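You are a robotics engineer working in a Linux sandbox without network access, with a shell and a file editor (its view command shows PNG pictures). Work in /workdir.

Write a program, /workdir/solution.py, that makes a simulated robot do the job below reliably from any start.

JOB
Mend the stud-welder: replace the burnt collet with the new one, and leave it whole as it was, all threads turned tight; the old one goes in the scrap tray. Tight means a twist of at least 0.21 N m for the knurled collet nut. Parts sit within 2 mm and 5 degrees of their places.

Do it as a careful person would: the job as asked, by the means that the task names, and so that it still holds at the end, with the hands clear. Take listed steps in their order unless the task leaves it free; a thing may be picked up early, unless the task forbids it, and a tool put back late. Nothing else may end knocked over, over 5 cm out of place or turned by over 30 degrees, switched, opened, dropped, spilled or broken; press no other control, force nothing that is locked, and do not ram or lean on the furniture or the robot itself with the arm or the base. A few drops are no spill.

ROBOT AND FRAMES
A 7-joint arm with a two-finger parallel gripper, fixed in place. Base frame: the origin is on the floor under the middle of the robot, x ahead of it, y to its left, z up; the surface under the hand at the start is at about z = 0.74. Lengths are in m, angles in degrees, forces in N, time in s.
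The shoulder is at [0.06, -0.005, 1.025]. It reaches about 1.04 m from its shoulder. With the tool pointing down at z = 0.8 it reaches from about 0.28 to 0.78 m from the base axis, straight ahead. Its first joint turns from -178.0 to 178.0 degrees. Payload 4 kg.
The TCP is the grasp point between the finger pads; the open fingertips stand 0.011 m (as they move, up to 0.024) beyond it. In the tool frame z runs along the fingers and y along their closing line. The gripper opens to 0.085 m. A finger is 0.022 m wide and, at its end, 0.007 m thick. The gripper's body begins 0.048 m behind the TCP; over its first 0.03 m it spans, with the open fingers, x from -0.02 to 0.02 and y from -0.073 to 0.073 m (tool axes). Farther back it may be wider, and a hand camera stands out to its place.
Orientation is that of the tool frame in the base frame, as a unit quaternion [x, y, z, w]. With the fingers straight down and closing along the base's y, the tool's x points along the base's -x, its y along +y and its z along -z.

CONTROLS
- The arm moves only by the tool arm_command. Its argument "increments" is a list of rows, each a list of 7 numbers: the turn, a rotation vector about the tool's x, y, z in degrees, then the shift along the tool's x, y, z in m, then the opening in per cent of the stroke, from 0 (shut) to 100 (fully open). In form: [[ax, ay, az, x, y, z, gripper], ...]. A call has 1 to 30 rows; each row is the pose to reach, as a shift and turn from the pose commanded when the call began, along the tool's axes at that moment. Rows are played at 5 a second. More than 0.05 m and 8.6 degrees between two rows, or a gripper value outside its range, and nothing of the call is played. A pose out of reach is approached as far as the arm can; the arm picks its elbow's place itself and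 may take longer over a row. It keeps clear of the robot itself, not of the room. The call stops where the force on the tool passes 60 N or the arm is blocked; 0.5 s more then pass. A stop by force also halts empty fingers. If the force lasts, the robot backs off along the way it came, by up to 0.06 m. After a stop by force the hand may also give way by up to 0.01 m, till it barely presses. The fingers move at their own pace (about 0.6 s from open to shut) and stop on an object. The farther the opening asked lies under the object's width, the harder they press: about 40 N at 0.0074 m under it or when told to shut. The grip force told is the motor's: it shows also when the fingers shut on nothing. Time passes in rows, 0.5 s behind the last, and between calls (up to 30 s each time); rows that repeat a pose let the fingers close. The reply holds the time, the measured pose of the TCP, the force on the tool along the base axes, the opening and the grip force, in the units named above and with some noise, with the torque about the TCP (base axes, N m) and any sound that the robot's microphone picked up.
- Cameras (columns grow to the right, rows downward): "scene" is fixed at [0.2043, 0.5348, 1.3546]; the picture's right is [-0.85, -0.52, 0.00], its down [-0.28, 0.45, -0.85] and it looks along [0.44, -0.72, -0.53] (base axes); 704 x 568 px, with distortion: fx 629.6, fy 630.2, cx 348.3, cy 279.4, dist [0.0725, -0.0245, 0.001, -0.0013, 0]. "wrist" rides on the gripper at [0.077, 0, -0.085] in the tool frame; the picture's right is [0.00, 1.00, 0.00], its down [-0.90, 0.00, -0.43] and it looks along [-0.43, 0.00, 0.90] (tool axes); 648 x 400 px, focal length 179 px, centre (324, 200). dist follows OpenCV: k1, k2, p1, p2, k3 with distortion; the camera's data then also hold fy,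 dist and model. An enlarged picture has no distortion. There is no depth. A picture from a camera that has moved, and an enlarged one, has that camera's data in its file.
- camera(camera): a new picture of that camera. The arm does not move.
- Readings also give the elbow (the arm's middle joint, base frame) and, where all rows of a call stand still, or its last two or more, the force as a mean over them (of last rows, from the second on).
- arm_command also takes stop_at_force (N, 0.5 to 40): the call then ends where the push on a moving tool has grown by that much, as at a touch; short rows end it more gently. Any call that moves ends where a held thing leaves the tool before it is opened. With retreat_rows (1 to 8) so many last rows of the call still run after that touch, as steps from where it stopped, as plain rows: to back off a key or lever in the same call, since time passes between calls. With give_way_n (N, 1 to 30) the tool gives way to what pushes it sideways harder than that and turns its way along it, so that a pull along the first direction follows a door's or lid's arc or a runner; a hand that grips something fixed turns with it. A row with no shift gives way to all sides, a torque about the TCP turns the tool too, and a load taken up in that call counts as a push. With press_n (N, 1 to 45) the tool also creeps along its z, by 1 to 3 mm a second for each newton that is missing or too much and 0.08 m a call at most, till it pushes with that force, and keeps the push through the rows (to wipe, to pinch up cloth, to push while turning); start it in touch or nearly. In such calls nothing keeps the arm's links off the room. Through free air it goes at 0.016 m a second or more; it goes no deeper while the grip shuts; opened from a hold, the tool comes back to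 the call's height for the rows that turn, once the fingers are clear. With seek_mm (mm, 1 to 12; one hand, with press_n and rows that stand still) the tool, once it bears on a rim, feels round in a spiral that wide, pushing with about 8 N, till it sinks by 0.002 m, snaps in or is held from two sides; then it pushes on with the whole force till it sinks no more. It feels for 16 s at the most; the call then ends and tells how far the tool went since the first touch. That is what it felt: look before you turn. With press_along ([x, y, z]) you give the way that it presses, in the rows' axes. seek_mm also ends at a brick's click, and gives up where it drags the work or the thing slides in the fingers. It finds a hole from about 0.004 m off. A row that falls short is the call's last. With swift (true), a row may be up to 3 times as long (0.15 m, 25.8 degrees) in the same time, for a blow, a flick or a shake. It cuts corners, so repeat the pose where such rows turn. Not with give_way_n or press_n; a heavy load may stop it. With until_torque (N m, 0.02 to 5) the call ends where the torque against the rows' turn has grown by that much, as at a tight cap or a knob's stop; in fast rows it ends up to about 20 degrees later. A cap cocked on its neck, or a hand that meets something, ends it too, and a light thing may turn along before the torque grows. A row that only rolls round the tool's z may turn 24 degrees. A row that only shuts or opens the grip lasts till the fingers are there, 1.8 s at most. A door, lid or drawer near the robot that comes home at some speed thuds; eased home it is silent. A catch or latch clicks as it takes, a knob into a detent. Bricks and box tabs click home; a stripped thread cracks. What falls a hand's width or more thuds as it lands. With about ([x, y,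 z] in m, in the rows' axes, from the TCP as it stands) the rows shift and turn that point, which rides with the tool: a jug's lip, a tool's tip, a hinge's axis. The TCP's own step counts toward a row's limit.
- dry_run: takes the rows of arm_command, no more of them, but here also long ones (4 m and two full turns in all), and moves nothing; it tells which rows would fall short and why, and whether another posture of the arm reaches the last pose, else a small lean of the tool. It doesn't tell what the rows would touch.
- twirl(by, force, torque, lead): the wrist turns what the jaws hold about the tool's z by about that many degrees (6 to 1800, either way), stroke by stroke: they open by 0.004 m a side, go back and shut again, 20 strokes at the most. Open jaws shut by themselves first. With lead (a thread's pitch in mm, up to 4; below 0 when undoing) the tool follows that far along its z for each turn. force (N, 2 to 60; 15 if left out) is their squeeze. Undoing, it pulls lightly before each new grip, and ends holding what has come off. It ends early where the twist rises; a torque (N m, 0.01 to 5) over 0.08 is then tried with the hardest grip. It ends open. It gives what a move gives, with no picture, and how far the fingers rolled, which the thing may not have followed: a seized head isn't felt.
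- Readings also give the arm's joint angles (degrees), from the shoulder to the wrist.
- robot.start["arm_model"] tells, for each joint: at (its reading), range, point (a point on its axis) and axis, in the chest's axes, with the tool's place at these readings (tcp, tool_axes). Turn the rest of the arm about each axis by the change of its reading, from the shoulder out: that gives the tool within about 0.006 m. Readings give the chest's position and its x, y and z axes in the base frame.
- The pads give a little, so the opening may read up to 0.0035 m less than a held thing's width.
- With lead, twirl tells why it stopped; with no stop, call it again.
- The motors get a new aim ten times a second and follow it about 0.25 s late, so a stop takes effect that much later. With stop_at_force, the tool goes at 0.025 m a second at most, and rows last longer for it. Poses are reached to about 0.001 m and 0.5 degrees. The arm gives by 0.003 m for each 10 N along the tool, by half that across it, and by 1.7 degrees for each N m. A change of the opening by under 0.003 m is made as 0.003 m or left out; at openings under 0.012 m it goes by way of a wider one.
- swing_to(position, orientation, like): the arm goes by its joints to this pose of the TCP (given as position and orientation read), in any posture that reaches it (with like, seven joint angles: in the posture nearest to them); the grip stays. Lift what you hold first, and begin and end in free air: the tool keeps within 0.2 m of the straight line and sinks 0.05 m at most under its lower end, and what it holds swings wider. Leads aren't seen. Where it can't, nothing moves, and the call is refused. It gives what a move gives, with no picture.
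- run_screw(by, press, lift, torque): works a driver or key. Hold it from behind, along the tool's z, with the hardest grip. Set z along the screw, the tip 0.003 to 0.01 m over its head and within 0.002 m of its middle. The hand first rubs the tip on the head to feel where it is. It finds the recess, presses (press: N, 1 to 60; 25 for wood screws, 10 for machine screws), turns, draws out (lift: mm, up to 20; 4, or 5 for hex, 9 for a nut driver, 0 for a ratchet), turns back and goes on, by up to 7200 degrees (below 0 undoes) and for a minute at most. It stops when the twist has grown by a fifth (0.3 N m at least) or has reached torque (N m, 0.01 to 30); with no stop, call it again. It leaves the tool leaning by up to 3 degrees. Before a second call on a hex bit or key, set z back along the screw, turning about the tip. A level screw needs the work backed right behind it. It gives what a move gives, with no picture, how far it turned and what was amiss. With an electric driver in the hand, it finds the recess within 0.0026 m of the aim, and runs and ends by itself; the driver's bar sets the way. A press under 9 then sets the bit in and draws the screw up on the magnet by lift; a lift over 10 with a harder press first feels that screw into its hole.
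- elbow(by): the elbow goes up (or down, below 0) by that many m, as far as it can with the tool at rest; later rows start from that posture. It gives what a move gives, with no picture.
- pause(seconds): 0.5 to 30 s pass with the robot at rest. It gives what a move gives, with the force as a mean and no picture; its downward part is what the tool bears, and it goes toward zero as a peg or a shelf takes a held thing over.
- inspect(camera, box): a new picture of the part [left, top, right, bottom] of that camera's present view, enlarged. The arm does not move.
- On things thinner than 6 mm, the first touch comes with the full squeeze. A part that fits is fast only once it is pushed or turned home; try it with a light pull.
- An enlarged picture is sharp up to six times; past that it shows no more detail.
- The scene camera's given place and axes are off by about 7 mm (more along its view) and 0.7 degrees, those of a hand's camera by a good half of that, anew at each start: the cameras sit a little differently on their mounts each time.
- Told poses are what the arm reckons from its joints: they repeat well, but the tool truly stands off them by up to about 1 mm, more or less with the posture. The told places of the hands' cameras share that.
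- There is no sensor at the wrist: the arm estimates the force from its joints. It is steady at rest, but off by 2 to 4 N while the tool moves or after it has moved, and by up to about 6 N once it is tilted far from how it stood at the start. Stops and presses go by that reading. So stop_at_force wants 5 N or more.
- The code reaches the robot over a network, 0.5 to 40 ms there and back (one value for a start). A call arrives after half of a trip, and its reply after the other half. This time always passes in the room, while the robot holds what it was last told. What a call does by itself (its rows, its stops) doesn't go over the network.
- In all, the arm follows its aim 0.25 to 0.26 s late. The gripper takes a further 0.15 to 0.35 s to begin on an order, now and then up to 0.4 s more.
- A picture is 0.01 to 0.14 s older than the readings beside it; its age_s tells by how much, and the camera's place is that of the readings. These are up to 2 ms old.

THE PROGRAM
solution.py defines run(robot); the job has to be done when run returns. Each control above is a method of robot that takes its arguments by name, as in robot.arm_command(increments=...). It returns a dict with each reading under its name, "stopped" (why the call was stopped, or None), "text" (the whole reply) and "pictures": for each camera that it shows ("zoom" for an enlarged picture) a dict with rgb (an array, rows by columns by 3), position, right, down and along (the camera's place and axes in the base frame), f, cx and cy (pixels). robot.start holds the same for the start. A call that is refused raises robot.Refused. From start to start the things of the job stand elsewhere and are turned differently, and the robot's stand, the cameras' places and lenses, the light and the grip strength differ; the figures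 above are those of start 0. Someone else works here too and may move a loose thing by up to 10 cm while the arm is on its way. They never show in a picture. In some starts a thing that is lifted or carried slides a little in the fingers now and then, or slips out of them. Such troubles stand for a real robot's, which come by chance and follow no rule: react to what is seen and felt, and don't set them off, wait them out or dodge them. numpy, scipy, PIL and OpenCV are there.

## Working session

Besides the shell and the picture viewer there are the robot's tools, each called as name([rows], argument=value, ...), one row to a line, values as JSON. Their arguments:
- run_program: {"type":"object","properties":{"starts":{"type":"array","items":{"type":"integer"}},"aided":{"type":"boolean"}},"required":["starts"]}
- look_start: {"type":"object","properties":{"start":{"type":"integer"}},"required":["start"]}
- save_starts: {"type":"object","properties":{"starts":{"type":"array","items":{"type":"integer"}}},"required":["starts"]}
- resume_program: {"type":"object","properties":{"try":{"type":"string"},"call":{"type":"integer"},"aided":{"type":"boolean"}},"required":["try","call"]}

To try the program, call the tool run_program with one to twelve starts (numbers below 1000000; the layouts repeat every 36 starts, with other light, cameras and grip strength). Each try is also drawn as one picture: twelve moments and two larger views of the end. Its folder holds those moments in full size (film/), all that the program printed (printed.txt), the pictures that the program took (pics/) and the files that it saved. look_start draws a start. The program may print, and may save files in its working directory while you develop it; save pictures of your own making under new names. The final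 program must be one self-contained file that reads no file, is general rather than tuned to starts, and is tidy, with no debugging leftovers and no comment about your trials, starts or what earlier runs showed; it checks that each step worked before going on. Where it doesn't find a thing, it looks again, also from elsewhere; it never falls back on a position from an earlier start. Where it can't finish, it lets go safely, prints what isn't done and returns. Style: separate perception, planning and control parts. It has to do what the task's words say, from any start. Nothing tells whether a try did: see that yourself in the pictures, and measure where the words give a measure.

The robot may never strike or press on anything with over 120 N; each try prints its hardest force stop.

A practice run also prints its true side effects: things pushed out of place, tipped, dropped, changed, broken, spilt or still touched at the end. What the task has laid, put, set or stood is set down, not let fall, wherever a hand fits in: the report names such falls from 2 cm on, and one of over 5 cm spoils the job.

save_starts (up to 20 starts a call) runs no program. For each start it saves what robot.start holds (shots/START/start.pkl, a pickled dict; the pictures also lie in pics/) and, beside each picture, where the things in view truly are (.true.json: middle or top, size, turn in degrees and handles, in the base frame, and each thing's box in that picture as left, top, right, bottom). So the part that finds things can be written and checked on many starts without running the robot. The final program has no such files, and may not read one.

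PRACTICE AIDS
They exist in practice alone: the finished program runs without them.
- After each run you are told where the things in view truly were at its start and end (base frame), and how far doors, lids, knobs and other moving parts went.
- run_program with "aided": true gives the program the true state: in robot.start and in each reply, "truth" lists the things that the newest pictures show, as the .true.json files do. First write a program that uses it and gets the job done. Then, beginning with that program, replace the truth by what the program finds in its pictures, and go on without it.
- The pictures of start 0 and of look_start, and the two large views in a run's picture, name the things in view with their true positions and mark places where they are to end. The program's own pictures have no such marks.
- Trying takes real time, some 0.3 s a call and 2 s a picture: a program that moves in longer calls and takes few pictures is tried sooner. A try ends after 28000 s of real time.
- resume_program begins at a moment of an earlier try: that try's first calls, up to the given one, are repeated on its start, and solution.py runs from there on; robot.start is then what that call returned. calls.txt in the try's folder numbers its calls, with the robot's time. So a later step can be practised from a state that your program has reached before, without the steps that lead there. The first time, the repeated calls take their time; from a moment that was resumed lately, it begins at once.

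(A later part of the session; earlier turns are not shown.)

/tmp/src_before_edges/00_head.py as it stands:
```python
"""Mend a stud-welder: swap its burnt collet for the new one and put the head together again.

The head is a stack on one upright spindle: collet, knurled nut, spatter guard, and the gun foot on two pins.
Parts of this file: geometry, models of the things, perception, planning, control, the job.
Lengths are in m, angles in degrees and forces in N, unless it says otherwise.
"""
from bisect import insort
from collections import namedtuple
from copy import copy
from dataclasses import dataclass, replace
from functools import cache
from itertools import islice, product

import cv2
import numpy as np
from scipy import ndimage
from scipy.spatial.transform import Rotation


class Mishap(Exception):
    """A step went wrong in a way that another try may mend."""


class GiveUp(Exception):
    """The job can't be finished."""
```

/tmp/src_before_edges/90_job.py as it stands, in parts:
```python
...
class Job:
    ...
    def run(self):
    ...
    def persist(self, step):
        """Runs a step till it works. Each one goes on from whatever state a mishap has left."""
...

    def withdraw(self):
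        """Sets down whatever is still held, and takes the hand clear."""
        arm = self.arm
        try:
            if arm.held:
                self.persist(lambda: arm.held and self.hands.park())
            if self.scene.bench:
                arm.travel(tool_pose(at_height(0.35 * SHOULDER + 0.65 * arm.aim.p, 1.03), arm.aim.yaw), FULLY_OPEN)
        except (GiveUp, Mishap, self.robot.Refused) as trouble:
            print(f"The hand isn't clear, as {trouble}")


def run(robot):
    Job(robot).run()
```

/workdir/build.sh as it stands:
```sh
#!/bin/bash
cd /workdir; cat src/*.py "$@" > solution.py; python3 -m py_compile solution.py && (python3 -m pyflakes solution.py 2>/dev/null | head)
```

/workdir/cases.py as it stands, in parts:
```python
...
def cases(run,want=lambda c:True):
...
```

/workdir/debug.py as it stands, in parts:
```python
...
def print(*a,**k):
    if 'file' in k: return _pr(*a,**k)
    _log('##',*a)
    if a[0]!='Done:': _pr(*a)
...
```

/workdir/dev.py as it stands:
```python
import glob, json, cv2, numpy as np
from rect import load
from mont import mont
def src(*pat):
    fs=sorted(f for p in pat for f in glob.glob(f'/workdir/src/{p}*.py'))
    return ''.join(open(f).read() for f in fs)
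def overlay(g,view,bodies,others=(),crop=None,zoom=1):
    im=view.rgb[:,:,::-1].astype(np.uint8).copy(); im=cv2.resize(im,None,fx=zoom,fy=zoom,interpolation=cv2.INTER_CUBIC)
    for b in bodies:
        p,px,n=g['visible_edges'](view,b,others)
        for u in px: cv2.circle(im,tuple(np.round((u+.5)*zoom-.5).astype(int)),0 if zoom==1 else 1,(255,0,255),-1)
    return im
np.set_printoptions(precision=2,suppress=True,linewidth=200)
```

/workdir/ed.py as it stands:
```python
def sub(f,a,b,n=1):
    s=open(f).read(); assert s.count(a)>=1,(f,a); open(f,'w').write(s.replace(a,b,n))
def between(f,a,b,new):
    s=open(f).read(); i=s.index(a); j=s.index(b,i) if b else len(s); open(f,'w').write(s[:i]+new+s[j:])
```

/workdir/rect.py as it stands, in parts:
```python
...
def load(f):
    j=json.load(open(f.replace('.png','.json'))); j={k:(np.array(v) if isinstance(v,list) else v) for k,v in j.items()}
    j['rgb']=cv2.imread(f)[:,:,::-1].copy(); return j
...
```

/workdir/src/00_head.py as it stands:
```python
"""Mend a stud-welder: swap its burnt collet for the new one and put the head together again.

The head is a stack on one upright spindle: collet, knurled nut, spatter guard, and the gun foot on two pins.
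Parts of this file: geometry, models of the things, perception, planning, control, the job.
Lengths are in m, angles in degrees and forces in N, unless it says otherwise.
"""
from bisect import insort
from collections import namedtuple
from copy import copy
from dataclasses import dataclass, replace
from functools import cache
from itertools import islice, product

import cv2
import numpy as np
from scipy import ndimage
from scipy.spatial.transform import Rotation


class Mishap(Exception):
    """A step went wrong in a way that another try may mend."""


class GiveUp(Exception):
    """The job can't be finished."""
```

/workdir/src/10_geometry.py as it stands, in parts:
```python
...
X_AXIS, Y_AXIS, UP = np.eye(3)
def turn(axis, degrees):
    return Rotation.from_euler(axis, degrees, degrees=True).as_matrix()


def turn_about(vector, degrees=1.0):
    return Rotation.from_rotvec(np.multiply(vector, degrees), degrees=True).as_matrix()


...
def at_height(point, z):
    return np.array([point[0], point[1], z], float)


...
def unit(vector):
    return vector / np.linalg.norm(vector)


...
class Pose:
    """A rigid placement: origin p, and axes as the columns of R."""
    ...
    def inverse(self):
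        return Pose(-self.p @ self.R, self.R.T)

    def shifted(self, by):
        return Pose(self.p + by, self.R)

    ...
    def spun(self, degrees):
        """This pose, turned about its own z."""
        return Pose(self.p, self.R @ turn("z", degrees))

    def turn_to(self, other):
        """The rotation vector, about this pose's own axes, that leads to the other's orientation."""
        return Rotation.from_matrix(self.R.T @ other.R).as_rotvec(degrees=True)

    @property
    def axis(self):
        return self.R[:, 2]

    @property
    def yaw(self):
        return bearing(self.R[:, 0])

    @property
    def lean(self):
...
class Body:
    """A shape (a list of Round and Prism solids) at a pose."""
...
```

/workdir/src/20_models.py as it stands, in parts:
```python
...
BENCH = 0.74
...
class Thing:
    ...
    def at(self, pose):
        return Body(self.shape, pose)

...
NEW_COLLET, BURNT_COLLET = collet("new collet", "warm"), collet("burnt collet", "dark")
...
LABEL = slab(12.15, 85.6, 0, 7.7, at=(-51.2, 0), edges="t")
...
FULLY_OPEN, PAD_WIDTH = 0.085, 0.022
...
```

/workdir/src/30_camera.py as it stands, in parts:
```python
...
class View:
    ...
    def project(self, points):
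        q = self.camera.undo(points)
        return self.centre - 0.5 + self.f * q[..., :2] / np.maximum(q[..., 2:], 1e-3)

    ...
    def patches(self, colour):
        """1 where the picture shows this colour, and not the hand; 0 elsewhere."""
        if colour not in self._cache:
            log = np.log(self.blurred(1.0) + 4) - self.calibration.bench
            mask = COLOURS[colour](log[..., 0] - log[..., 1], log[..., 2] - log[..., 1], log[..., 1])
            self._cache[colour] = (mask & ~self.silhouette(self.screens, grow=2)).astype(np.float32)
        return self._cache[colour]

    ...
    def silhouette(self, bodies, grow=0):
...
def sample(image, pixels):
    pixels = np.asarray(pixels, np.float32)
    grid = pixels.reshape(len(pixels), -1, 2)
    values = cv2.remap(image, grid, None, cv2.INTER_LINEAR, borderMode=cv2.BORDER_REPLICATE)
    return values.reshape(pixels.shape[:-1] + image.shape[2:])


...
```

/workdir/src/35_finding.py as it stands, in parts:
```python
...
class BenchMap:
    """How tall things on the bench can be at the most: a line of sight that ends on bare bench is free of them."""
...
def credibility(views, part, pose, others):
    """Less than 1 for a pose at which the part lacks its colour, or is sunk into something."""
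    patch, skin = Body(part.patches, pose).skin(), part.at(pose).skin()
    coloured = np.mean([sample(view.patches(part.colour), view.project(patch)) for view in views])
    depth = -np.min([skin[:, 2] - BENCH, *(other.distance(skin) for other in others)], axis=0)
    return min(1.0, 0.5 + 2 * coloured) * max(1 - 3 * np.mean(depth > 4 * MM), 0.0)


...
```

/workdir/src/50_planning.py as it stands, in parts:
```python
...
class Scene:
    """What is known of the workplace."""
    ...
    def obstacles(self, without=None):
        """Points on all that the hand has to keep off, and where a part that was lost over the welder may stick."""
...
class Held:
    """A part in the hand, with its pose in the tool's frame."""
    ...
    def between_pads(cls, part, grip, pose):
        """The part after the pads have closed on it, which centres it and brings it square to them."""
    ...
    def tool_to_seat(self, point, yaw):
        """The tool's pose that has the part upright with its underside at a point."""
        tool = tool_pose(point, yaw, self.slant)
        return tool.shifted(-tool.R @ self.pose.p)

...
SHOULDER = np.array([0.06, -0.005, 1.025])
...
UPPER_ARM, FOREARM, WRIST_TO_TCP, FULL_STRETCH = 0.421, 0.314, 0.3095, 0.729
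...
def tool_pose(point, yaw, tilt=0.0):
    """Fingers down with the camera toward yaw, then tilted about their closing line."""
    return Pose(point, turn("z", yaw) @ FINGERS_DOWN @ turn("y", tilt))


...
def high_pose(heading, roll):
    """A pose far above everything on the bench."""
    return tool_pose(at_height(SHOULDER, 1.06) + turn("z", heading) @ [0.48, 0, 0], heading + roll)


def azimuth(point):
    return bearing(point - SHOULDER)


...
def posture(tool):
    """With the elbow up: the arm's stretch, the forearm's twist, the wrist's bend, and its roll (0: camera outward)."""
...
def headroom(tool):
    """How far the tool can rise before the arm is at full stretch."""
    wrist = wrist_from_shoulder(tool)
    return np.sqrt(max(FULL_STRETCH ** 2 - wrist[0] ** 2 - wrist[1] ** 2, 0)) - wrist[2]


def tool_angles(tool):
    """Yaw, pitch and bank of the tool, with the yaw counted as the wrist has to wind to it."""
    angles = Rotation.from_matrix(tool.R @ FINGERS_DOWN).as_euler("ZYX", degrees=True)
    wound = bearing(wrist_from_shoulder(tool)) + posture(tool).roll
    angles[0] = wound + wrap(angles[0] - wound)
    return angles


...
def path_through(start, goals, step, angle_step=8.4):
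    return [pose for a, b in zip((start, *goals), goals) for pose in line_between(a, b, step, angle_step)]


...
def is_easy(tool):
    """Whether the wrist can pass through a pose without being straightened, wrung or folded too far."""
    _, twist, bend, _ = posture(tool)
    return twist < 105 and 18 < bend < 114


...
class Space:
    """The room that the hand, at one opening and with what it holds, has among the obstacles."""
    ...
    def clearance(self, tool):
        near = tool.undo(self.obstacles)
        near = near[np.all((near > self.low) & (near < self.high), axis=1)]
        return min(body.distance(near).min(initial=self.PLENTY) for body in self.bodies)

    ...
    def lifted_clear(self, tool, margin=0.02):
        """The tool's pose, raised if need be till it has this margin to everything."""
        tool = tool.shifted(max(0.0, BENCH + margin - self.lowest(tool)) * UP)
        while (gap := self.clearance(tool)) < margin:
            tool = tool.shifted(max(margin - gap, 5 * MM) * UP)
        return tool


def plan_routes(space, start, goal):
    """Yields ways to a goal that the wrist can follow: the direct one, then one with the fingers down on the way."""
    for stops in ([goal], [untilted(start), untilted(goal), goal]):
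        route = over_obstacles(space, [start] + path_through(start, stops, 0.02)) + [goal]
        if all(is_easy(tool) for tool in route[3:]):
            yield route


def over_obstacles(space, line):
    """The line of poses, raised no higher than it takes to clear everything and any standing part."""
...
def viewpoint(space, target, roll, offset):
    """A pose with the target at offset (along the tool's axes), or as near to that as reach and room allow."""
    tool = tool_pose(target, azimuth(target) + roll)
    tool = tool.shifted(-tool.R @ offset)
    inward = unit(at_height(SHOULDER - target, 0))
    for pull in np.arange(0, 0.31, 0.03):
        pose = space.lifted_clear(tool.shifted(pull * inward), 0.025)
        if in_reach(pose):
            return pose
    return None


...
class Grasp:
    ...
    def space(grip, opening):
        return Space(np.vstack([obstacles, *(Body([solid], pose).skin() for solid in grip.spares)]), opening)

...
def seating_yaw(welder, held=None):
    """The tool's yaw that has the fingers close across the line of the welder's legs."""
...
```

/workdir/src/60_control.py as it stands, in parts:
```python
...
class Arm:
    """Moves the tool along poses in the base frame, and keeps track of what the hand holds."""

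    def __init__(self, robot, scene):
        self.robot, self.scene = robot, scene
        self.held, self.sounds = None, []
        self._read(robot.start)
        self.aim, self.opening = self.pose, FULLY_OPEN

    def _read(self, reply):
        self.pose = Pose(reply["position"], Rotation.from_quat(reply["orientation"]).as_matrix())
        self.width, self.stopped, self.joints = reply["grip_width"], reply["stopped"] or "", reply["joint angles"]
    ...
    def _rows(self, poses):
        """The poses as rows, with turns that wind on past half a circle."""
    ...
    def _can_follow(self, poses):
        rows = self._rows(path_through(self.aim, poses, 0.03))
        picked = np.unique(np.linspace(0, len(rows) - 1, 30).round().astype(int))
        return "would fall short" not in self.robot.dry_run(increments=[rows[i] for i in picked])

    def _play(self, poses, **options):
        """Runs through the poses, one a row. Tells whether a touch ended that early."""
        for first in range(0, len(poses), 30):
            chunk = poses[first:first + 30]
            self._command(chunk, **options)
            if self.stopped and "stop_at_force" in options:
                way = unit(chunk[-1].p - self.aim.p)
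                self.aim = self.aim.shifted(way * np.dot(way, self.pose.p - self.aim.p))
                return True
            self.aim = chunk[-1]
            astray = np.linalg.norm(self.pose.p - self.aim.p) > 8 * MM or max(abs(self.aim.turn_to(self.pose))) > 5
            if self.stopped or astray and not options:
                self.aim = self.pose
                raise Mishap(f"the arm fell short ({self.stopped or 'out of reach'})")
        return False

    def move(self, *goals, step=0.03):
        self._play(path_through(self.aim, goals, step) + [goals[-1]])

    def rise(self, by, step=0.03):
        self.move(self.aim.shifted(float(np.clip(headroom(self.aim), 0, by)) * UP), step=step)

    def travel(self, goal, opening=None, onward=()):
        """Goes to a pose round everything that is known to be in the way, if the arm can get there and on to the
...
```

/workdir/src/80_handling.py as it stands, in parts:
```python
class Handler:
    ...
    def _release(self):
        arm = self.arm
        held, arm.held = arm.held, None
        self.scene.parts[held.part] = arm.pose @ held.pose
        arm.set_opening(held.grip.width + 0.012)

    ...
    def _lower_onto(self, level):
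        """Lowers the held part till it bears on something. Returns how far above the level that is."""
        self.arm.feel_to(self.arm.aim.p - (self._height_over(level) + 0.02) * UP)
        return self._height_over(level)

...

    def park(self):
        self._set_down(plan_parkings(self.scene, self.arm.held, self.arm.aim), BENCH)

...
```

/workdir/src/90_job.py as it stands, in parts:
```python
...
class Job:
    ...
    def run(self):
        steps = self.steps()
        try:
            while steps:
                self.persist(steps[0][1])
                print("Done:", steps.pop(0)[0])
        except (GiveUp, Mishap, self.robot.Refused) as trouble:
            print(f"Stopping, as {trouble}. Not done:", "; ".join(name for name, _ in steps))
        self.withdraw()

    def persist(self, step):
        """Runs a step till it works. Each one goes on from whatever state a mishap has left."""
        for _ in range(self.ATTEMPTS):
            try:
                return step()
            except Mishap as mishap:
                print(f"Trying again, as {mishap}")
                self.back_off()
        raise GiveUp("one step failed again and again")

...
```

View /workdir/v/a.png

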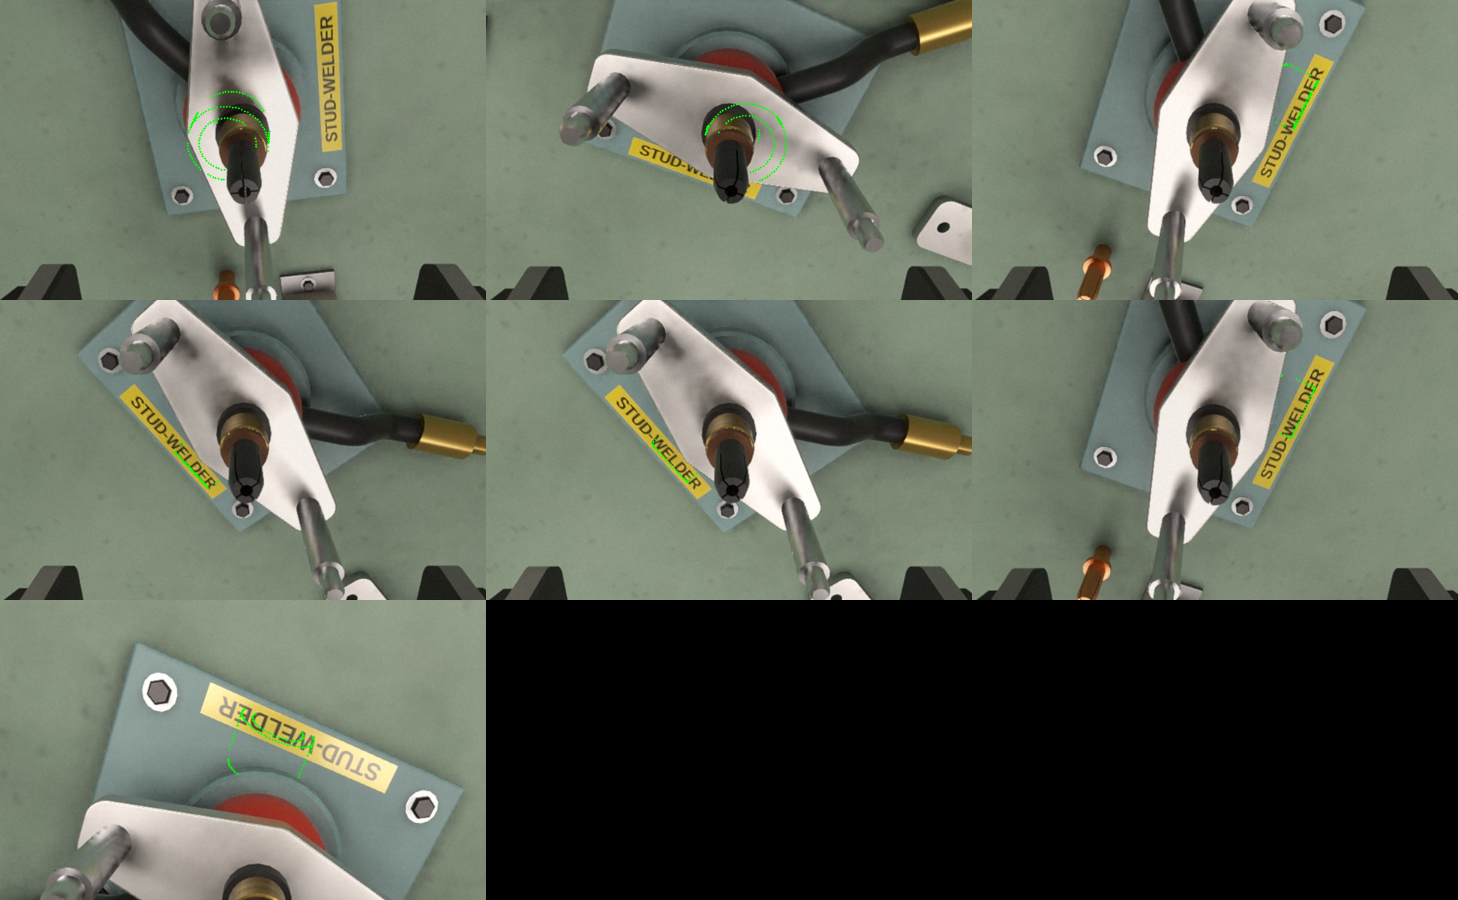

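```bash
cd /workdir && python3 - <<'E'
from ed import *
sub('src/60_control.py','''    def _play(self, poses, **options):
        """Runs through the poses, one a row. Tells whether a touch ended that early."""
        for first in range(0, len(poses), 30):
            chunk = poses[first:first + 30]
''','''    def _next_call(self, poses):
        """Splits off the poses for one call, with more put in wherever a row would turn too far."""
        path = [self.aim, *poses]
        while True:
            turns = np.array(self._rows(path[:self.ROWS + 1]))[:, :3]
            steps = np.linalg.norm(np.diff(turns, axis=0), axis=1)
            if steps.max() < self.ROW_TURN:
                return path[1:self.ROWS + 1], path[self.ROWS + 1:]
            i = steps.argmax()
            path.insert(i + 1, path[i].halfway_to(path[i + 1]))

    def _play(self, poses, **options):
        """Runs through the poses, one a row. Tells whether a touch ended that early."""
        while poses:
            chunk, poses = self._next_call(poses)
''')
sub('src/60_control.py','''keeps track of what the hand holds."""
''','''keeps track of what the hand holds."""
    ROWS, ROW_TURN = 30, 8.55       # the most in one call, and from one row to the next
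''')
sub('src/60_control.py','np.linspace(0, len(rows) - 1, 30)','np.linspace(0, len(rows) - 1, self.ROWS)')
sub('src/10_geometry.py','''    @property
    def axis(self):''','''    def halfway_to(self, other):
        return Pose((self.p + other.p) / 2, self.R @ turn_about(self.turn_to(other), 0.5))

    @property
    def axis(self):''')
sub('src/35_finding.py','''    """Less than 1 for a pose at which the part lacks its colour, or is sunk into something."""
    patch, skin = Body(part.patches, pose).skin(), part.at(pose).skin()
    coloured = np.mean([sample(view.patches(part.colour), view.project(patch)) for view in views])
''','''    """Less than 1 for a pose at which the part lacks its colour (the welder's yellow label doesn't count), or is
    sunk into something."""
    patch, skin = Body(part.patches, pose).skin(), part.at(pose).skin()
    labels = [Body([LABEL], other.pose) for other in others if LABEL in other.shape]
    coloured = np.mean([sample(view.patches(part.colour) * ~view.silhouette(labels, grow=2), view.project(patch))
                        for view in views])
''')
sub('src/90_job.py','''            except Mishap as mishap:
                print(f"Trying again, as {mishap}")''','''            except (Mishap, self.robot.Refused) as mishap:
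                print(f"Trying again, as {mishap}")''')
sub('src/90_job.py','''        except Mishap as mishap:
            print(f"While backing''','''        except (Mishap, self.robot.Refused) as mishap:
            print(f"While backing''')
sub('src/90_job.py','''        except (GiveUp, Mishap, self.robot.Refused) as trouble:
            print(f"Stopping''','''        except GiveUp as trouble:
            print(f"Stopping''')
E
./build.sh debug.py; cat evall.sh; cat ev_loc.py | head -40
```

```text
export OMP_NUM_THREADS=1; cd /workdir
python3 ev_loc.py 032_start91 027_start42 027_start44 028_start73 032_start86 031_start85 032_start88 > /tmp/a.txt 2>&1 &
python3 ev_loc.py 028_start75 027_start1 027_start41 027_start45 032_start87 032_start89 028_start84 032_start90 > /tmp/b.txt 2>&1; wait
cat /tmp/a.txt /tmp/b.txt > /tmp/all.txt; wc -l /tmp/all.txt; echo good lowest; grep " good " /tmp/all.txt | sort -k7 -n | head -10; echo bad highest; grep " bad " /tmp/all.txt | sort -k7 -nr | head -10; echo missed; grep "there bad" /tmp/all.txt | head -30; grep -v "^0" /tmp/all.txt | head -5
exec(open('/workdir/cases.py').read())
import sys,time,os
NAMES={'new collet':('new collet',27),'burnt collet':('burnt collet',27),'collet nut':('knurled collet nut',10),'spatter guard':('white spatter guard',8),'gun foot':('gun foot',13.6)}
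def truth(c):
    n,h=NAMES[c['part'].name]
    return next((t for t in c['truth'] or [] if t['name']==n),None),h
if __name__=='__main__':
  for run in sys.argv[1:]:
    for c in cases(run,lambda c:c['kind']=='locate' and any(w in c['part'] for w in os.environ.get('P',' ').split(','))):
        if c['kind']!='locate' or len(c['views'])<2: continue
        t,h=truth(c); there=t and flat_distance(t['centre'],c['near'])<0.06
        if os.environ.get('T') and not there: continue
        t0=time.time(); fit=locate(c['views'],c['part'],c['near'],c['others'],[c['pose']] if c['pose'] else [c['welder'].shifted(c['part'].seat*UP)]*(flat_distance(c['near'],c['welder'].p)<.04))
        err=np.linalg.norm(fit.pose.apply([0,0,h*MM])-t['centre'])*1000 if t and fit.pose else 999
        print(run,c['n'],len(c['views']),c['part'].name.replace(' ','_'),'there' if there else 'absent','good' if err<3 and abs(fit.pose.lean-t['tilt'])<6 else 'bad','%.2f'%fit.support,'err %.1f'%err,'lean',fit.pose and round(fit.pose.lean),t and t['tilt'],'%.1fs'%(time.time()-t0),flush=True)
```

```bash
cd /workdir && ./build.sh debug.py && echo ok
```

```text
ok
```

run_program(starts=[145,146,147,148,150,151,152,153,154,155,157,158], aided=true)

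```text
start 145: the program ran to its end; ended at 646 s after 318 calls; force stops 0; side effects: none; picture: runs/038_start145/film.png
truly, at the start (base frame, m): new collet middle [0.543, -0.02, 0.767], turned 128.0 degrees; white spatter guard middle [0.64, -0.28, 0.841], turned -90.0 degrees; knurled collet nut middle [0.64, -0.28, 0.835], turned -90.0 degrees; gun foot middle [0.64, -0.28, 0.876], turned -90.0 degrees; scrap top [0.64, 0.11, 0.744], turned -90.0 degrees
truly, at the end (base frame, m): new collet middle [0.64, -0.28, 0.845], turned 128.0 degrees; white spatter guard middle [0.64, -0.28, 0.841], turned -90.0 degrees; knurled collet nut middle [0.64, -0.28, 0.835], turned -161.0 degrees; gun foot middle [0.64, -0.28, 0.876], turned -90.0 degrees; burnt collet middle [0.642, 0.111, 0.771], turned -109.0 degrees; scrap top [0.64, 0.11, 0.744], turned -90.0 degrees

start 146: the program ran to its end; ended at 641 s after 309 calls; force stops 0; side effects: none; picture: runs/038_start146/film.png
truly, at the start (base frame, m): new collet middle [0.59, -0.224, 0.767], turned 152.0 degrees; white spatter guard middle [0.69, -0.23, 0.841], turned -90.0 degrees; gun foot middle [0.69, -0.23, 0.876], turned -90.0 degrees; scrap top [0.69, 0.16, 0.744], turned -90.0 degrees
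truly, at the end (base frame, m): new collet middle [0.69, -0.231, 0.845], turned 151.0 degrees; white spatter guard middle [0.69, -0.231, 0.841], turned -105.0 degrees; gun foot middle [0.69, -0.23, 0.876], turned -90.0 degrees; burnt collet middle [0.69, 0.163, 0.771], turned -76.0 degrees; scrap top [0.69, 0.16, 0.744], turned -90.0 degrees

start 147: the program ran to its end; ended at 647 s after 318 calls; force stops 0; side effects: none; picture: runs/038_start147/film.png
truly, at the start (base frame, m): new collet middle [0.761, 0.061, 0.767], turned 76.0 degrees; white spatter guard middle [0.69, -0.13, 0.841], turned -90.0 degrees; knurled collet nut middle [0.69, -0.13, 0.835], turned -90.0 degrees; gun foot middle [0.69, -0.13, 0.876], turned -90.0 degrees; scrap top [0.69, 0.26, 0.744], turned -90.0 degrees
truly, at the end (base frame, m): new collet middle [0.69, -0.13, 0.845], turned 78.0 degrees; white spatter guard middle [0.69, -0.13, 0.841], turned -80.0 degrees; knurled collet nut middle [0.69, -0.13, 0.835], turned -157.0 degrees; gun foot middle [0.69, -0.13, 0.876], turned -90.0 degrees; burnt collet middle [0.691, 0.26, 0.771], turned -98.0 degrees; scrap top [0.69, 0.26, 0.744], turned -90.0 degrees

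start 148: the program ran to its end; ended at 688 s after 335 calls; force stops 0; side effects: none; picture: runs/038_start148/film.png
truly, at the start (base frame, m): new collet middle [0.572, 0.003, 0.767], turned -33.0 degrees; white spatter guard middle [0.64, -0.08, 0.841], turned -90.0 degrees; knurled collet nut middle [0.64, -0.08, 0.835], turned -90.0 degrees; gun foot middle [0.64, -0.08, 0.876], turned -90.0 degrees; scrap top [0.64, 0.31, 0.744], turned -90.0 degrees; scrap tray middle [0.64, 0.31, 0.752], turned -90.0 degrees
truly, at the end (base frame, m): new collet middle [0.64, -0.08, 0.845], turned -138.0 degrees; white spatter guard middle [0.64, -0.081, 0.841], turned -90.0 degrees; knurled collet nut middle [0.64, -0.08, 0.835], turned -42.0 degrees; gun foot middle [0.64, -0.08, 0.876], turned -90.0 degrees

start 150: the program ran to its end; ended at 638 s after 316 calls; force stops 0; side effects: none; picture: runs/038_start150/film.png
truly, at the start (base frame, m): new collet middle [0.47, -0.014, 0.767], turned -144.0 degrees; white spatter guard middle [0.59, -0.13, 0.841], turned -90.0 degrees; gun foot middle [0.59, -0.13, 0.876], turned -90.0 degrees; scrap top [0.59, 0.26, 0.744], turned -90.0 degrees; scrap tray middle [0.59, 0.26, 0.752], turned -90.0 degrees
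truly, at the end (base frame, m): new collet middle [0.59, -0.13, 0.845], turned 126.0 degrees; white spatter guard middle [0.59, -0.129, 0.841], turned -103.0 degrees; gun foot middle [0.59, -0.13, 0.876], turned -90.0 degrees; burnt collet middle [0.59, 0.26, 0.771], turned -94.0 degrees; scrap top [0.59, 0.26, 0.744], turned -90.0 degrees

start 151: the program ran to its end; ended at 645 s after 748 calls; force stops 0; side effects: sg collet is still touched; picture: runs/038_start151/film.png
truly, at the start (base frame, m): new collet middle [0.826, -0.182, 0.767], turned -147.0 degrees; white spatter guard middle [0.64, -0.23, 0.841], turned -90.0 degrees; knurled collet nut middle [0.64, -0.23, 0.835], turned -90.0 degrees; gun foot middle [0.64, -0.23, 0.876], turned -90.0 degrees; burnt collet middle [0.64, -0.23, 0.845], turned -90.0 degrees; scrap top [0.64, 0.16, 0.744], turned -90.0 degrees; scrap tray middle [0.64, 0.16, 0.752], turned -90.0 degrees
truly, at the end (base frame, m): new collet middle [0.826, -0.182, 0.867], turned -147.0 degrees; white spatter guard middle [0.499, -0.101, 0.748], turned -90.0 degrees; knurled collet nut middle [0.539, -0.379, 0.75], turned -124.0 degrees; gun foot middle [0.441, -0.279, 0.754], turned -90.0 degrees; leaflet middle [1.002, -0.115, 0.873], turned -96.0 degrees; scrap tray middle [0.64, 0.16, 0.752], turned -90.0 degrees
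Trying again, as the arm fell short (out of reach)
Trying again, as the hand finds no way to set the new collet down
Trying again, as the hand finds no way to set the new collet down
Trying again, as the hand finds no way to set the new collet down
Trying again, as the hand finds no way to set the new collet down
Stopping, as one step failed again and again. Not done: fit the new collet; screw the collet nut on tight; fit the spatter guard; fit the gun foot
Trying again, as the hand finds no way to set the new collet down
Trying again, as the hand finds no way to set the new collet down
Trying again, as the hand finds no way to set the new collet down
Trying again, as the hand finds no way to set the new collet down
Trying again, as the hand finds no way to set the new collet down
The hand isn't clear, as one step failed again and again

start 152: the program ran to its end; ended at 652 s after 325 calls; force stops 0; side effects: none; picture: runs/038_start152/film.png
truly, at the start (base frame, m): new collet middle [0.648, 0.055, 0.767], turned 69.0 degrees; white spatter guard middle [0.59, -0.13, 0.841], turned -90.0 degrees; gun foot middle [0.59, -0.13, 0.876], turned -90.0 degrees; scrap top [0.59, 0.26, 0.744], turned -90.0 degrees
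truly, at the end (base frame, m): new collet middle [0.59, -0.13, 0.845], turned 9.0 degrees; white spatter guard middle [0.59, -0.13, 0.841], turned -90.0 degrees; gun foot middle [0.59, -0.13, 0.876], turned -90.0 degrees; burnt collet middle [0.591, 0.259, 0.771], turned -94.0 degrees; scrap top [0.59, 0.26, 0.744], turned -90.0 degrees
Trying again, as the gun foot is no longer where it was

start 153: the program ran to its end; ended at 638 s after 310 calls; force stops 0; side effects: none; picture: runs/038_start153/film.png
truly, at the start (base frame, m): new collet middle [0.47, -0.12, 0.767], turned 175.0 degrees; white spatter guard middle [0.64, -0.13, 0.841], turned -90.0 degrees; gun foot middle [0.64, -0.13, 0.876], turned -90.0 degrees; scrap top [0.64, 0.26, 0.744], turned -90.0 degrees; scrap tray middle [0.64, 0.26, 0.752], turned -90.0 degrees
truly, at the end (base frame, m): new collet middle [0.64, -0.131, 0.845], turned -170.0 degrees; white spatter guard middle [0.64, -0.13, 0.841], turned -75.0 degrees; gun foot middle [0.64, -0.13, 0.876], turned -90.0 degrees; burnt collet middle [0.641, 0.259, 0.771], turned -96.0 degrees

start 154: the program ran to its end; ended at 628 s after 306 calls; force stops 0; side effects: none; picture: runs/038_start154/film.png
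truly, at the start (base frame, m): new collet middle [0.605, -0.07, 0.767], turned 36.0 degrees; white spatter guard middle [0.69, -0.18, 0.841], turned -90.0 degrees; gun foot middle [0.69, -0.18, 0.876], turned -90.0 degrees; burnt collet middle [0.69, -0.18, 0.845], turned -90.0 degrees; scrap top [0.69, 0.21, 0.744], turned -90.0 degrees
truly, at the end (base frame, m): new collet middle [0.69, -0.181, 0.845], turned -70.0 degrees; white spatter guard middle [0.69, -0.181, 0.841], turned -120.0 degrees; gun foot middle [0.69, -0.18, 0.876], turned -90.0 degrees; burnt collet middle [0.69, 0.212, 0.771], turned -72.0 degrees; scrap top [0.69, 0.21, 0.744], turned -90.0 degrees

start 155: the program ran to its end; ended at 670 s after 326 calls; force stops 0; side effects: none; picture: runs/038_start155/film.png
truly, at the start (base frame, m): new collet middle [0.637, -0.059, 0.767], turned -152.0 degrees; white spatter guard middle [0.64, -0.28, 0.841], turned -90.0 degrees; knurled collet nut middle [0.64, -0.28, 0.835], turned -90.0 degrees; gun foot middle [0.64, -0.28, 0.876], turned -90.0 degrees; scrap top [0.64, 0.11, 0.744], turned -90.0 degrees; scrap tray middle [0.64, 0.11, 0.752], turned -90.0 degrees
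truly, at the end (base frame, m): new collet middle [0.64, -0.28, 0.845], turned 123.0 degrees; white spatter guard middle [0.64, -0.28, 0.841], turned -105.0 degrees; knurled collet nut middle [0.64, -0.28, 0.835], turned -59.0 degrees; gun foot middle [0.64, -0.28, 0.876], turned -90.0 degrees; burnt collet middle [0.641, 0.114, 0.771], turned -122.0 degrees

start 157: the program ran to its end; ended at 761 s after 380 calls; force stops 0; side effects: none; picture: runs/038_start157/film.png
truly, at the start (base frame, m): new collet middle [0.651, 0.035, 0.767], turned -92.0 degrees; white spatter guard middle [0.59, -0.18, 0.841], turned -90.0 degrees; gun foot middle [0.59, -0.18, 0.876], turned -90.0 degrees; scrap top [0.59, 0.21, 0.744], turned -90.0 degrees
truly, at the end (base frame, m): new collet middle [0.59, -0.181, 0.845], turned -152.0 degrees; white spatter guard middle [0.59, -0.18, 0.841], turned -30.0 degrees; gun foot middle [0.59, -0.18, 0.876], turned -90.0 degrees; burnt collet middle [0.591, 0.21, 0.771], turned -108.0 degrees; scrap top [0.59, 0.21, 0.744], turned -90.0 degrees
Trying again, as the collet nut slipped out of the fingers
Trying again, as the gun foot slipped out of the fingers

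start 158: the program ran to its end; ended at 688 s after 338 calls; force stops 0; side effects: none; picture: runs/038_start158/film.png
truly, at the start (base frame, m): new collet middle [0.55, 0.128, 0.771], turned 130.0 degrees; white spatter guard middle [0.59, -0.13, 0.841], turned -90.0 degrees; knurled collet nut middle [0.59, -0.13, 0.835], turned -90.0 degrees; gun foot middle [0.59, -0.13, 0.876], turned -90.0 degrees; scrap top [0.59, 0.26, 0.744], turned -90.0 degrees
truly, at the end (base frame, m): new collet middle [0.59, -0.131, 0.845], turned -65.0 degrees; white spatter guard middle [0.59, -0.13, 0.841], turned 150.0 degrees; knurled collet nut middle [0.59, -0.13, 0.835], turned -31.0 degrees; gun foot middle [0.59, -0.13, 0.876], turned -90.0 degrees; burnt collet middle [0.591, 0.26, 0.771], turned -103.0 degrees; scrap top [0.59, 0.26, 0.744], turned -90.0 degrees
```

```bash
cd /workdir && grep -n "Done: put the burnt" -A22 runs/038_start151/log.txt | cut -c1-330; grep -c dry runs/038_start151/log.txt; grep "dry" runs/038_start151/log.txt | cut -c12-200 | sort | uniq -c | sort -nr | head
```

```text
37:[174  313] ## Done: put the burnt collet in the scrap tray
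38-[180  323] locate new collet 2v near [ 826.9 -182.5  777.4] -> sup 0.86 [ 826.9 -182.5  740.4] lean 0.0 yaw 0.0 err [ 0.9 -0.5  0.4] tilt 0 
39-[180  323] grasp new collet grip 0 [ 824.5 -180.2  793.9] angles [-45. -15.  -0.] posture [720.9   9.2  70.3 -37.7] open 32
40-[184  333] locate_again new collet moved [-0.2 -0.2  0. ] err [ 0.7 -0.7  0.4] tilt 0 [0.87] 
41-[187  337]    dry row 3, 4 (row 3: joint 4 at its end (1 is at the shoulder); short by 0.01 m and 0.0 degrees; another posture of the arm reaches the last pose)
42-[188  337]    dry row 4, 5, 6, 7, 8, 9, 10, 11, 12, 13, 14 (row 4: joint 4 at its end (1 is at the shoulder); short by 0.027 m and 0.0 degrees; another posture of the a
43-[190  340]    short time: 340.0
44-position: [0.8235, -0.1801, 0.8936]
45-orientation: [0.915, -0.38, 0.124, 0.049]
46-ft_force: [0.1, -0.9, -2.4]
47-ft_torque: [0.07, 0.17, 0.1]
48-grip_width: 0.0115
49-grasp_force: 42.9
50-joint angles: [-9.3, 75.5, 33.2, 2.2, -24.5, 89.9, -33.6]
51-elbow: [
52-[190  340] ## Trying again, as the arm fell short (out of reach)
53-[192  341]    dry row 2 (row 2: joint 4 at its end (1 is at the shoulder); short by 0.02 m and 0.0 degrees; another posture of the arm reaches the last pose)
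54-[193  341]    dry row 1, 2, 3, 4, 5, 6, 7, 8, 9, 10 (row 1: joint 4 at its end (1 is at the shoulder); short by 0.009 m and 0.0 degrees; another posture of the arm reac
55-[194  341]    dry row 2 (row 2: joint 4 at its end (1 is at the shoulder); short by 0.02 m and 0.0 degrees; another posture of the arm reaches the last pose)
56-[195  341]    dry row 1, 2, 3, 4, 5, 6, 7, 8, 9 (row 1: joint 4 at its end (1 is at the shoulder); short by 0.01 m and 0.0 degrees; another posture of the arm reaches t
57-[196  341]    dry row 2 (row 2: joint 4 at its end (1 is at the shoulder); short by 0.02 m and 0.0 degrees; another posture of the arm reaches the last pose)
58-[197  341]    dry row 1, 2, 3, 4, 5, 6, 7, 8, 9 (row 1: joint 4 at its end (1 is at the shoulder); short by 0.01 m and 0.0 degrees; another posture of the arm reaches t
59-[198  341]    dry row 2 (row 2: joint 4 at its end (1 is at the shoulder); short by 0.02 m and 0.0 degrees; another posture of the arm reaches the last pose)
550
    274    dry row 2 (row 2: joint 4 at its end (1 is at the shoulder); short by 0.02 m and 0.0 degrees; another posture of the arm reaches the last pose)
    225    dry row 1, 2, 3, 4, 5, 6, 7, 8, 9 (row 1: joint 4 at its end (1 is at the shoulder); short by 0.01 m and 0.0 degrees; another posture of the arm reaches t
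     45    dry row 1, 2, 3, 4, 5, 6, 7, 8 (row 1: joint 4 at its end (1 is at the shoulder); short by 0.01 m and 0.0 degrees; another posture of the arm reaches the 
      4    dry row 1, 2, 3, 4, 5, 6, 7, 8, 9, 10 (row 1: joint 4 at its end (1 is at the shoulder); short by 0.009 m and 0.0 degrees; another posture of the arm reac
      1    dry row 4, 5, 6, 7, 8, 9, 10, 11, 12, 13, 14 (row 4: joint 4 at its end (1 is at the shoulder); short by 0.027 m and 0.0 degrees; another posture of the a
      1    dry row 3, 4 (row 3: joint 4 at its end (1 is at the shoulder); short by 0.01 m and 0.0 degrees; another posture of the arm reaches the last pose)
```

```bash
cd /workdir && rm -f v/* && export OMP_NUM_THREADS=1 && cat > /tmp/c5.py <<'E'
exec(open('/workdir/cases.py').read())
D=pickle.load(open('/workdir/runs/038_start151/cases.pkl','rb'))
cells,h,top=D['bench']
im=cv2.applyColorMap((h/0.28*255).astype(np.uint8),cv2.COLORMAP_JET); im[~top]//=3
im=cv2.resize(im,None,fx=3,fy=3,interpolation=cv2.INTER_NEAREST)
for p in ((.8269,-.1825),(.64,-.23)):
    cv2.circle(im,(int((p[1]+1)/.005*3),int((p[0]+.2)/.005*3)),5,(255,255,255),1)
im=im[::-1,::-1][:520,250:1000]
s=cv2.imread('/workdir/runs/038_start151/pics/000_scene.png')
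cv2.imwrite('v/a.png',np.hstack([im,s[:520]]))
E
python3 /tmp/c5.py
```

```text
(no output)
```

View /workdir/v/a.png

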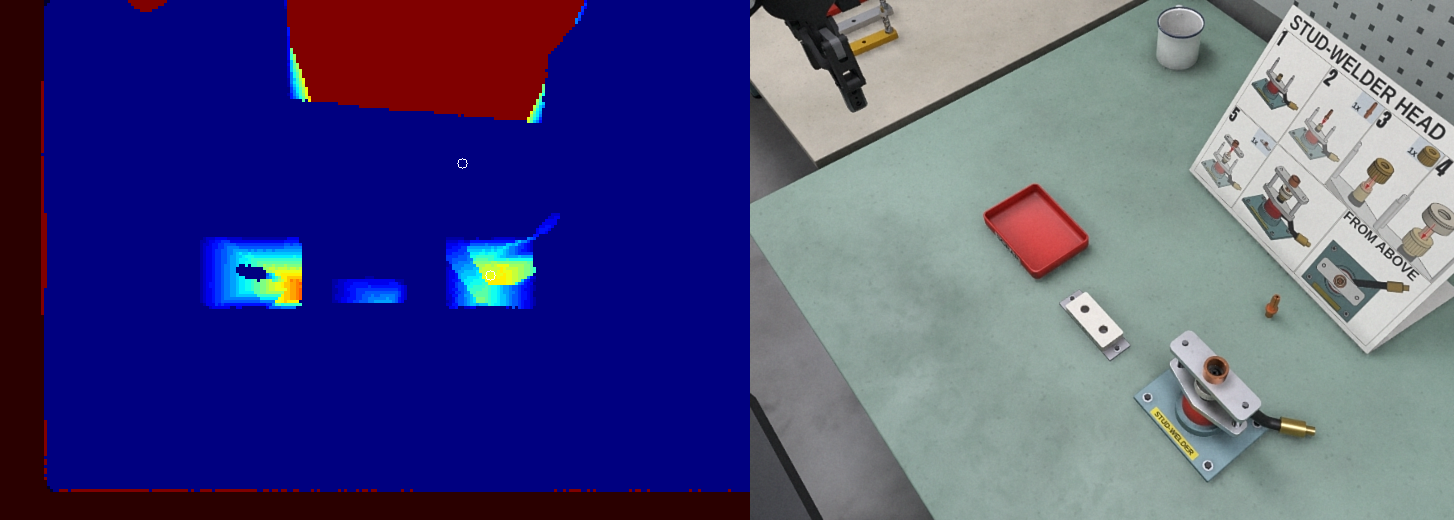

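```bash
cd /workdir && python3 - <<'E'
from ed import *
sub('src/50_planning.py','''        route = over_obstacles(space, [start] + path_through(start, stops, 0.02)) + [goal]
        if all(is_easy(tool) for tool in route[3:]):
            yield route

''','''        route = over_obstacles(space, within_reach(space, [start] + path_through(start, stops, 0.02)))
        if all(is_easy(tool) for tool in [*route[3:], goal]):
            yield [raised_to(start, route[0].p[2]), *route, raised_to(goal, route[-1].p[2]), goal]


def within_reach(space, line):
    """The line of poses, drawn toward the shoulder wherever the arm can't lift the hand over what is in the way."""
    def pull_needed(tool):
        tool = Pose(at_height(tool.p, min(line[0].p[2], line[-1].p[2])), tool.R)
        return next((pull for pull in np.arange(0, 0.21, 0.02)
                     if posture(space.lifted_clear(pulled_in(tool, pull))).stretch < FULL_STRETCH), 0.0)

    first, *rest = map(pulled_in, line, ndimage.maximum_filter1d([pull_needed(tool) for tool in line], 5))
    return [first] + path_through(first, rest, 0.025)

''')
sub('src/50_planning.py','''def tool_angles(tool):''','''def raised_to(tool, z):
    """The tool's pose, raised to a height or as near to it as the arm reaches."""
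    return tool.shifted(max(0.0, min(z - tool.p[2], headroom(tool))) * UP)


def pulled_in(tool, by):
    return tool.shifted(by * unit(at_height(SHOULDER - tool.p, 0)))


def tool_angles(tool):''')
sub('src/50_planning.py','''    inward = unit(at_height(SHOULDER - target, 0))
    for pull in np.arange(0, 0.31, 0.03):
        pose = space.lifted_clear(tool.shifted(pull * inward), 0.025)''','''    for pull in np.arange(0, 0.31, 0.03):
        pose = space.lifted_clear(pulled_in(tool, pull), 0.025)''')
sub('src/60_control.py','''        self.move(self.aim.shifted(float(np.clip(headroom(self.aim), 0, by)) * UP), step=step)''','''        self.move(raised_to(self.aim, self.aim.p[2] + by), step=step)''')
E
export OMP_NUM_THREADS=1; cat > /tmp/c6.py <<'E'
exec(open('/workdir/cases.py').read())
import time
D=pickle.load(open('/workdir/runs/038_start151/cases.pkl','rb'))
c=list(cases('038_start151',lambda c:c['n']==184))[0]
s=Scene(); s.welder=c['welder']; s.parts={k:v for k,v in c['parts'].items() if k is not NEW_COLLET}
s.bench=BenchMap([]); _,s.bench.height,s.bench.top=D['bench']; s.tray=Pose([.64,.16,.74],turn('z',90))
tool=tool_pose([.8245,-.1802,.7939],-45,15)
held=Held.between_pads(NEW_COLLET,NEW_COLLET.grip,tool.inverse()@c['result'])
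print(tool_angles(tool))
sp=Space(s.obstacles(),0.012,held)
start=tool.shifted(.025*UP); goal=held.tool_to_seat(s.welder.p+(NEW_COLLET.entry+.022)*UP,seating_yaw(s.welder,held))
for a,b in ((start,goal),(goal,start)):
  t=time.time(); r=next(plan_routes(sp,a,b)); print(time.time()-t)
  for p in r: print(p.p*1000,tool_angles(p),'%.0f %.0f'%(posture(p).stretch*1000,sp.clearance(p)*1000))
E
python3 /tmp/c6.py
```

```text
[-45. -15.   0.]
0.43960070610046387
[ 824.5  -180.2   853.52] [-45. -15.   0.] 729 10
[ 805.01 -175.73  853.52] [-45. -15.   0.] 709 23
[ 788.32 -179.82  853.52] [-49.09 -15.    -0.  ] 697 30
[ 771.64 -183.91  853.52] [-53.19 -15.    -0.  ] 685 30
[ 774.31 -193.08  853.52] [-57.28 -15.    -0.  ] 694 30
[ 757.58 -197.37  853.52] [-61.37 -15.    -0.  ] 682 30
[ 740.85 -201.66  853.52] [-65.46 -15.    -0.  ] 672 30
[ 724.12 -205.95  853.52] [-69.56 -15.    -0.  ] 661 30
[ 707.39 -210.25  866.53] [-73.65 -15.    -0.  ] 653 29
[ 690.66 -214.54  897.15] [-77.74 -15.    -0.  ] 650 30
[ 673.93 -218.83  912.71] [-81.83 -15.    -0.  ] 645 30
[ 657.19 -223.12  913.53] [-85.93 -15.    -0.  ] 636 25
[ 640.46 -227.42  913.53] [-90.02 -15.    -0.  ] 626 25
[ 640.46 -227.42  913.53] [-90.02 -15.    -0.  ] 626 25
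[ 640.46 -227.42  910.52] [-90.02 -15.    -0.  ] 626 22
0.44839048385620117
[ 640.46 -227.42  913.53] [-90.02 -15.    -0.  ] 626 25
[ 640.46 -227.42  913.53] [-90.02 -15.    -0.  ] 626 25
[ 657.19 -223.12  913.53] [-85.93 -15.    -0.  ] 636 25
[ 673.93 -218.83  912.71] [-81.83 -15.    -0.  ] 645 30
[ 690.66 -214.54  897.15] [-77.74 -15.    -0.  ] 650 30
[ 707.39 -210.25  866.53] [-73.65 -15.    -0.  ] 653 29
[ 724.12 -205.95  853.52] [-69.56 -15.    -0.  ] 661 30
[ 740.85 -201.66  853.52] [-65.46 -15.    -0.  ] 672 30
[ 757.58 -197.37  853.52] [-61.37 -15.    -0.  ] 682 30
[ 774.31 -193.08  853.52] [-57.28 -15.    -0.  ] 694 30
[ 771.64 -183.91  853.52] [-53.19 -15.     0.  ] 685 30
[ 788.32 -179.82  853.52] [-49.09 -15.    -0.  ] 697 30
[ 805.01 -175.73  853.52] [-45. -15.   0.] 709 23
[ 824.5  -180.2   853.52] [-45. -15.   0.] 729 10
[ 824.5 -180.2  818.9] [-45. -15.   0.] 724 10
```

```bash
cd /workdir && python3 - <<'E'
from ed import *
sub('src/80_handling.py','''    def park(self):''','''    def let_go(self):
        """Sets the held part down on whatever is under it."""
        self._lower_onto(BENCH)
        self._release()
        self.arm.rise(0.04)

    def park(self):''')
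between('src/90_job.py','    def withdraw(self):','def run(robot)','''    def withdraw(self):
        """Sets down whatever is still held, and takes the hand clear."""
        arm = self.arm
        for set_down in (self.hands.park, self.hands.let_go):
            with suppress(GiveUp):
                self.persist(lambda: arm.held and set_down())
        if self.scene.bench:
            with suppress(GiveUp):
                return self.persist(self.stand_clear)
        print("The hand is left where it stopped")

    def stand_clear(self):
        arm = self.arm
        above = tool_pose(at_height(0.35 * SHOULDER + 0.65 * arm.aim.p, 1.03), arm.aim.yaw)
        if not (arm.travel(above, FULLY_OPEN) or arm.travel(high_pose(azimuth(arm.aim.p), -90), FULLY_OPEN)):
            raise Mishap("the hand finds no way out")


''')
sub('src/00_head.py','from copy import copy\n','from contextlib import suppress\nfrom copy import copy\n')
E
./build.sh debug.py; ls shots | sort -n | tr '\n' ' '; python3 - <<'E'
import glob,json
rows=[]
for d in glob.glob('/workdir/shots/*'):
    T={}
    for f in glob.glob(d+'/pics/*.true.json'):
        j=json.load(open(f)); j=j['things'] if isinstance(j,dict) and 'things' in j else j
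        for t in j: T[t['name']]=t
    n=int(d.split('/')[-1]); rows.append((n%36,n,T.get('new collet',{}).get('centre'),T.get('gun foot',{}).get('centre')))
for r in sorted(rows): print(*r)
E
```

```text
0 1 2 3 4 5 6 7 8 9 10 11 12 13 14 15 16 17 18 19 0 0 [0.56, -0.008, 0.771] [0.59, -0.23, 0.876]
1 1 [0.543, -0.02, 0.767] [0.64, -0.28, 0.876]
2 2 [0.59, -0.224, 0.767] [0.69, -0.23, 0.876]
3 3 [0.761, 0.061, 0.767] [0.69, -0.13, 0.876]
4 4 [0.572, 0.003, 0.767] [0.64, -0.08, 0.876]
5 5 [0.618, 0.054, 0.767] [0.59, -0.08, 0.876]
6 6 [0.47, -0.014, 0.767] [0.59, -0.13, 0.876]
7 7 [0.826, -0.182, 0.767] [0.64, -0.23, 0.876]
8 8 [0.648, 0.055, 0.767] [0.59, -0.13, 0.876]
9 9 [0.47, -0.12, 0.767] [0.64, -0.13, 0.876]
10 10 [0.605, -0.07, 0.767] [0.69, -0.18, 0.876]
11 11 [0.637, -0.059, 0.767] [0.64, -0.28, 0.876]
12 12 [0.44, -0.67, 0.767] [0.255, -0.58, 0.876]
13 13 [0.651, 0.035, 0.767] [0.59, -0.18, 0.876]
14 14 [0.55, 0.128, 0.771] [0.59, -0.13, 0.876]
15 15 [0.724, -0.269, 0.767] [0.64, -0.28, 0.876]
16 16 [0.577, -0.043, 0.767] [0.64, -0.23, 0.876]
17 17 [0.747, 0.019, 0.767] [0.64, -0.08, 0.876]
18 18 [0.672, -0.033, 0.767] [0.59, -0.18, 0.876]
19 19 [0.607, -0.143, 0.767] [0.59, -0.28, 0.876]
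```

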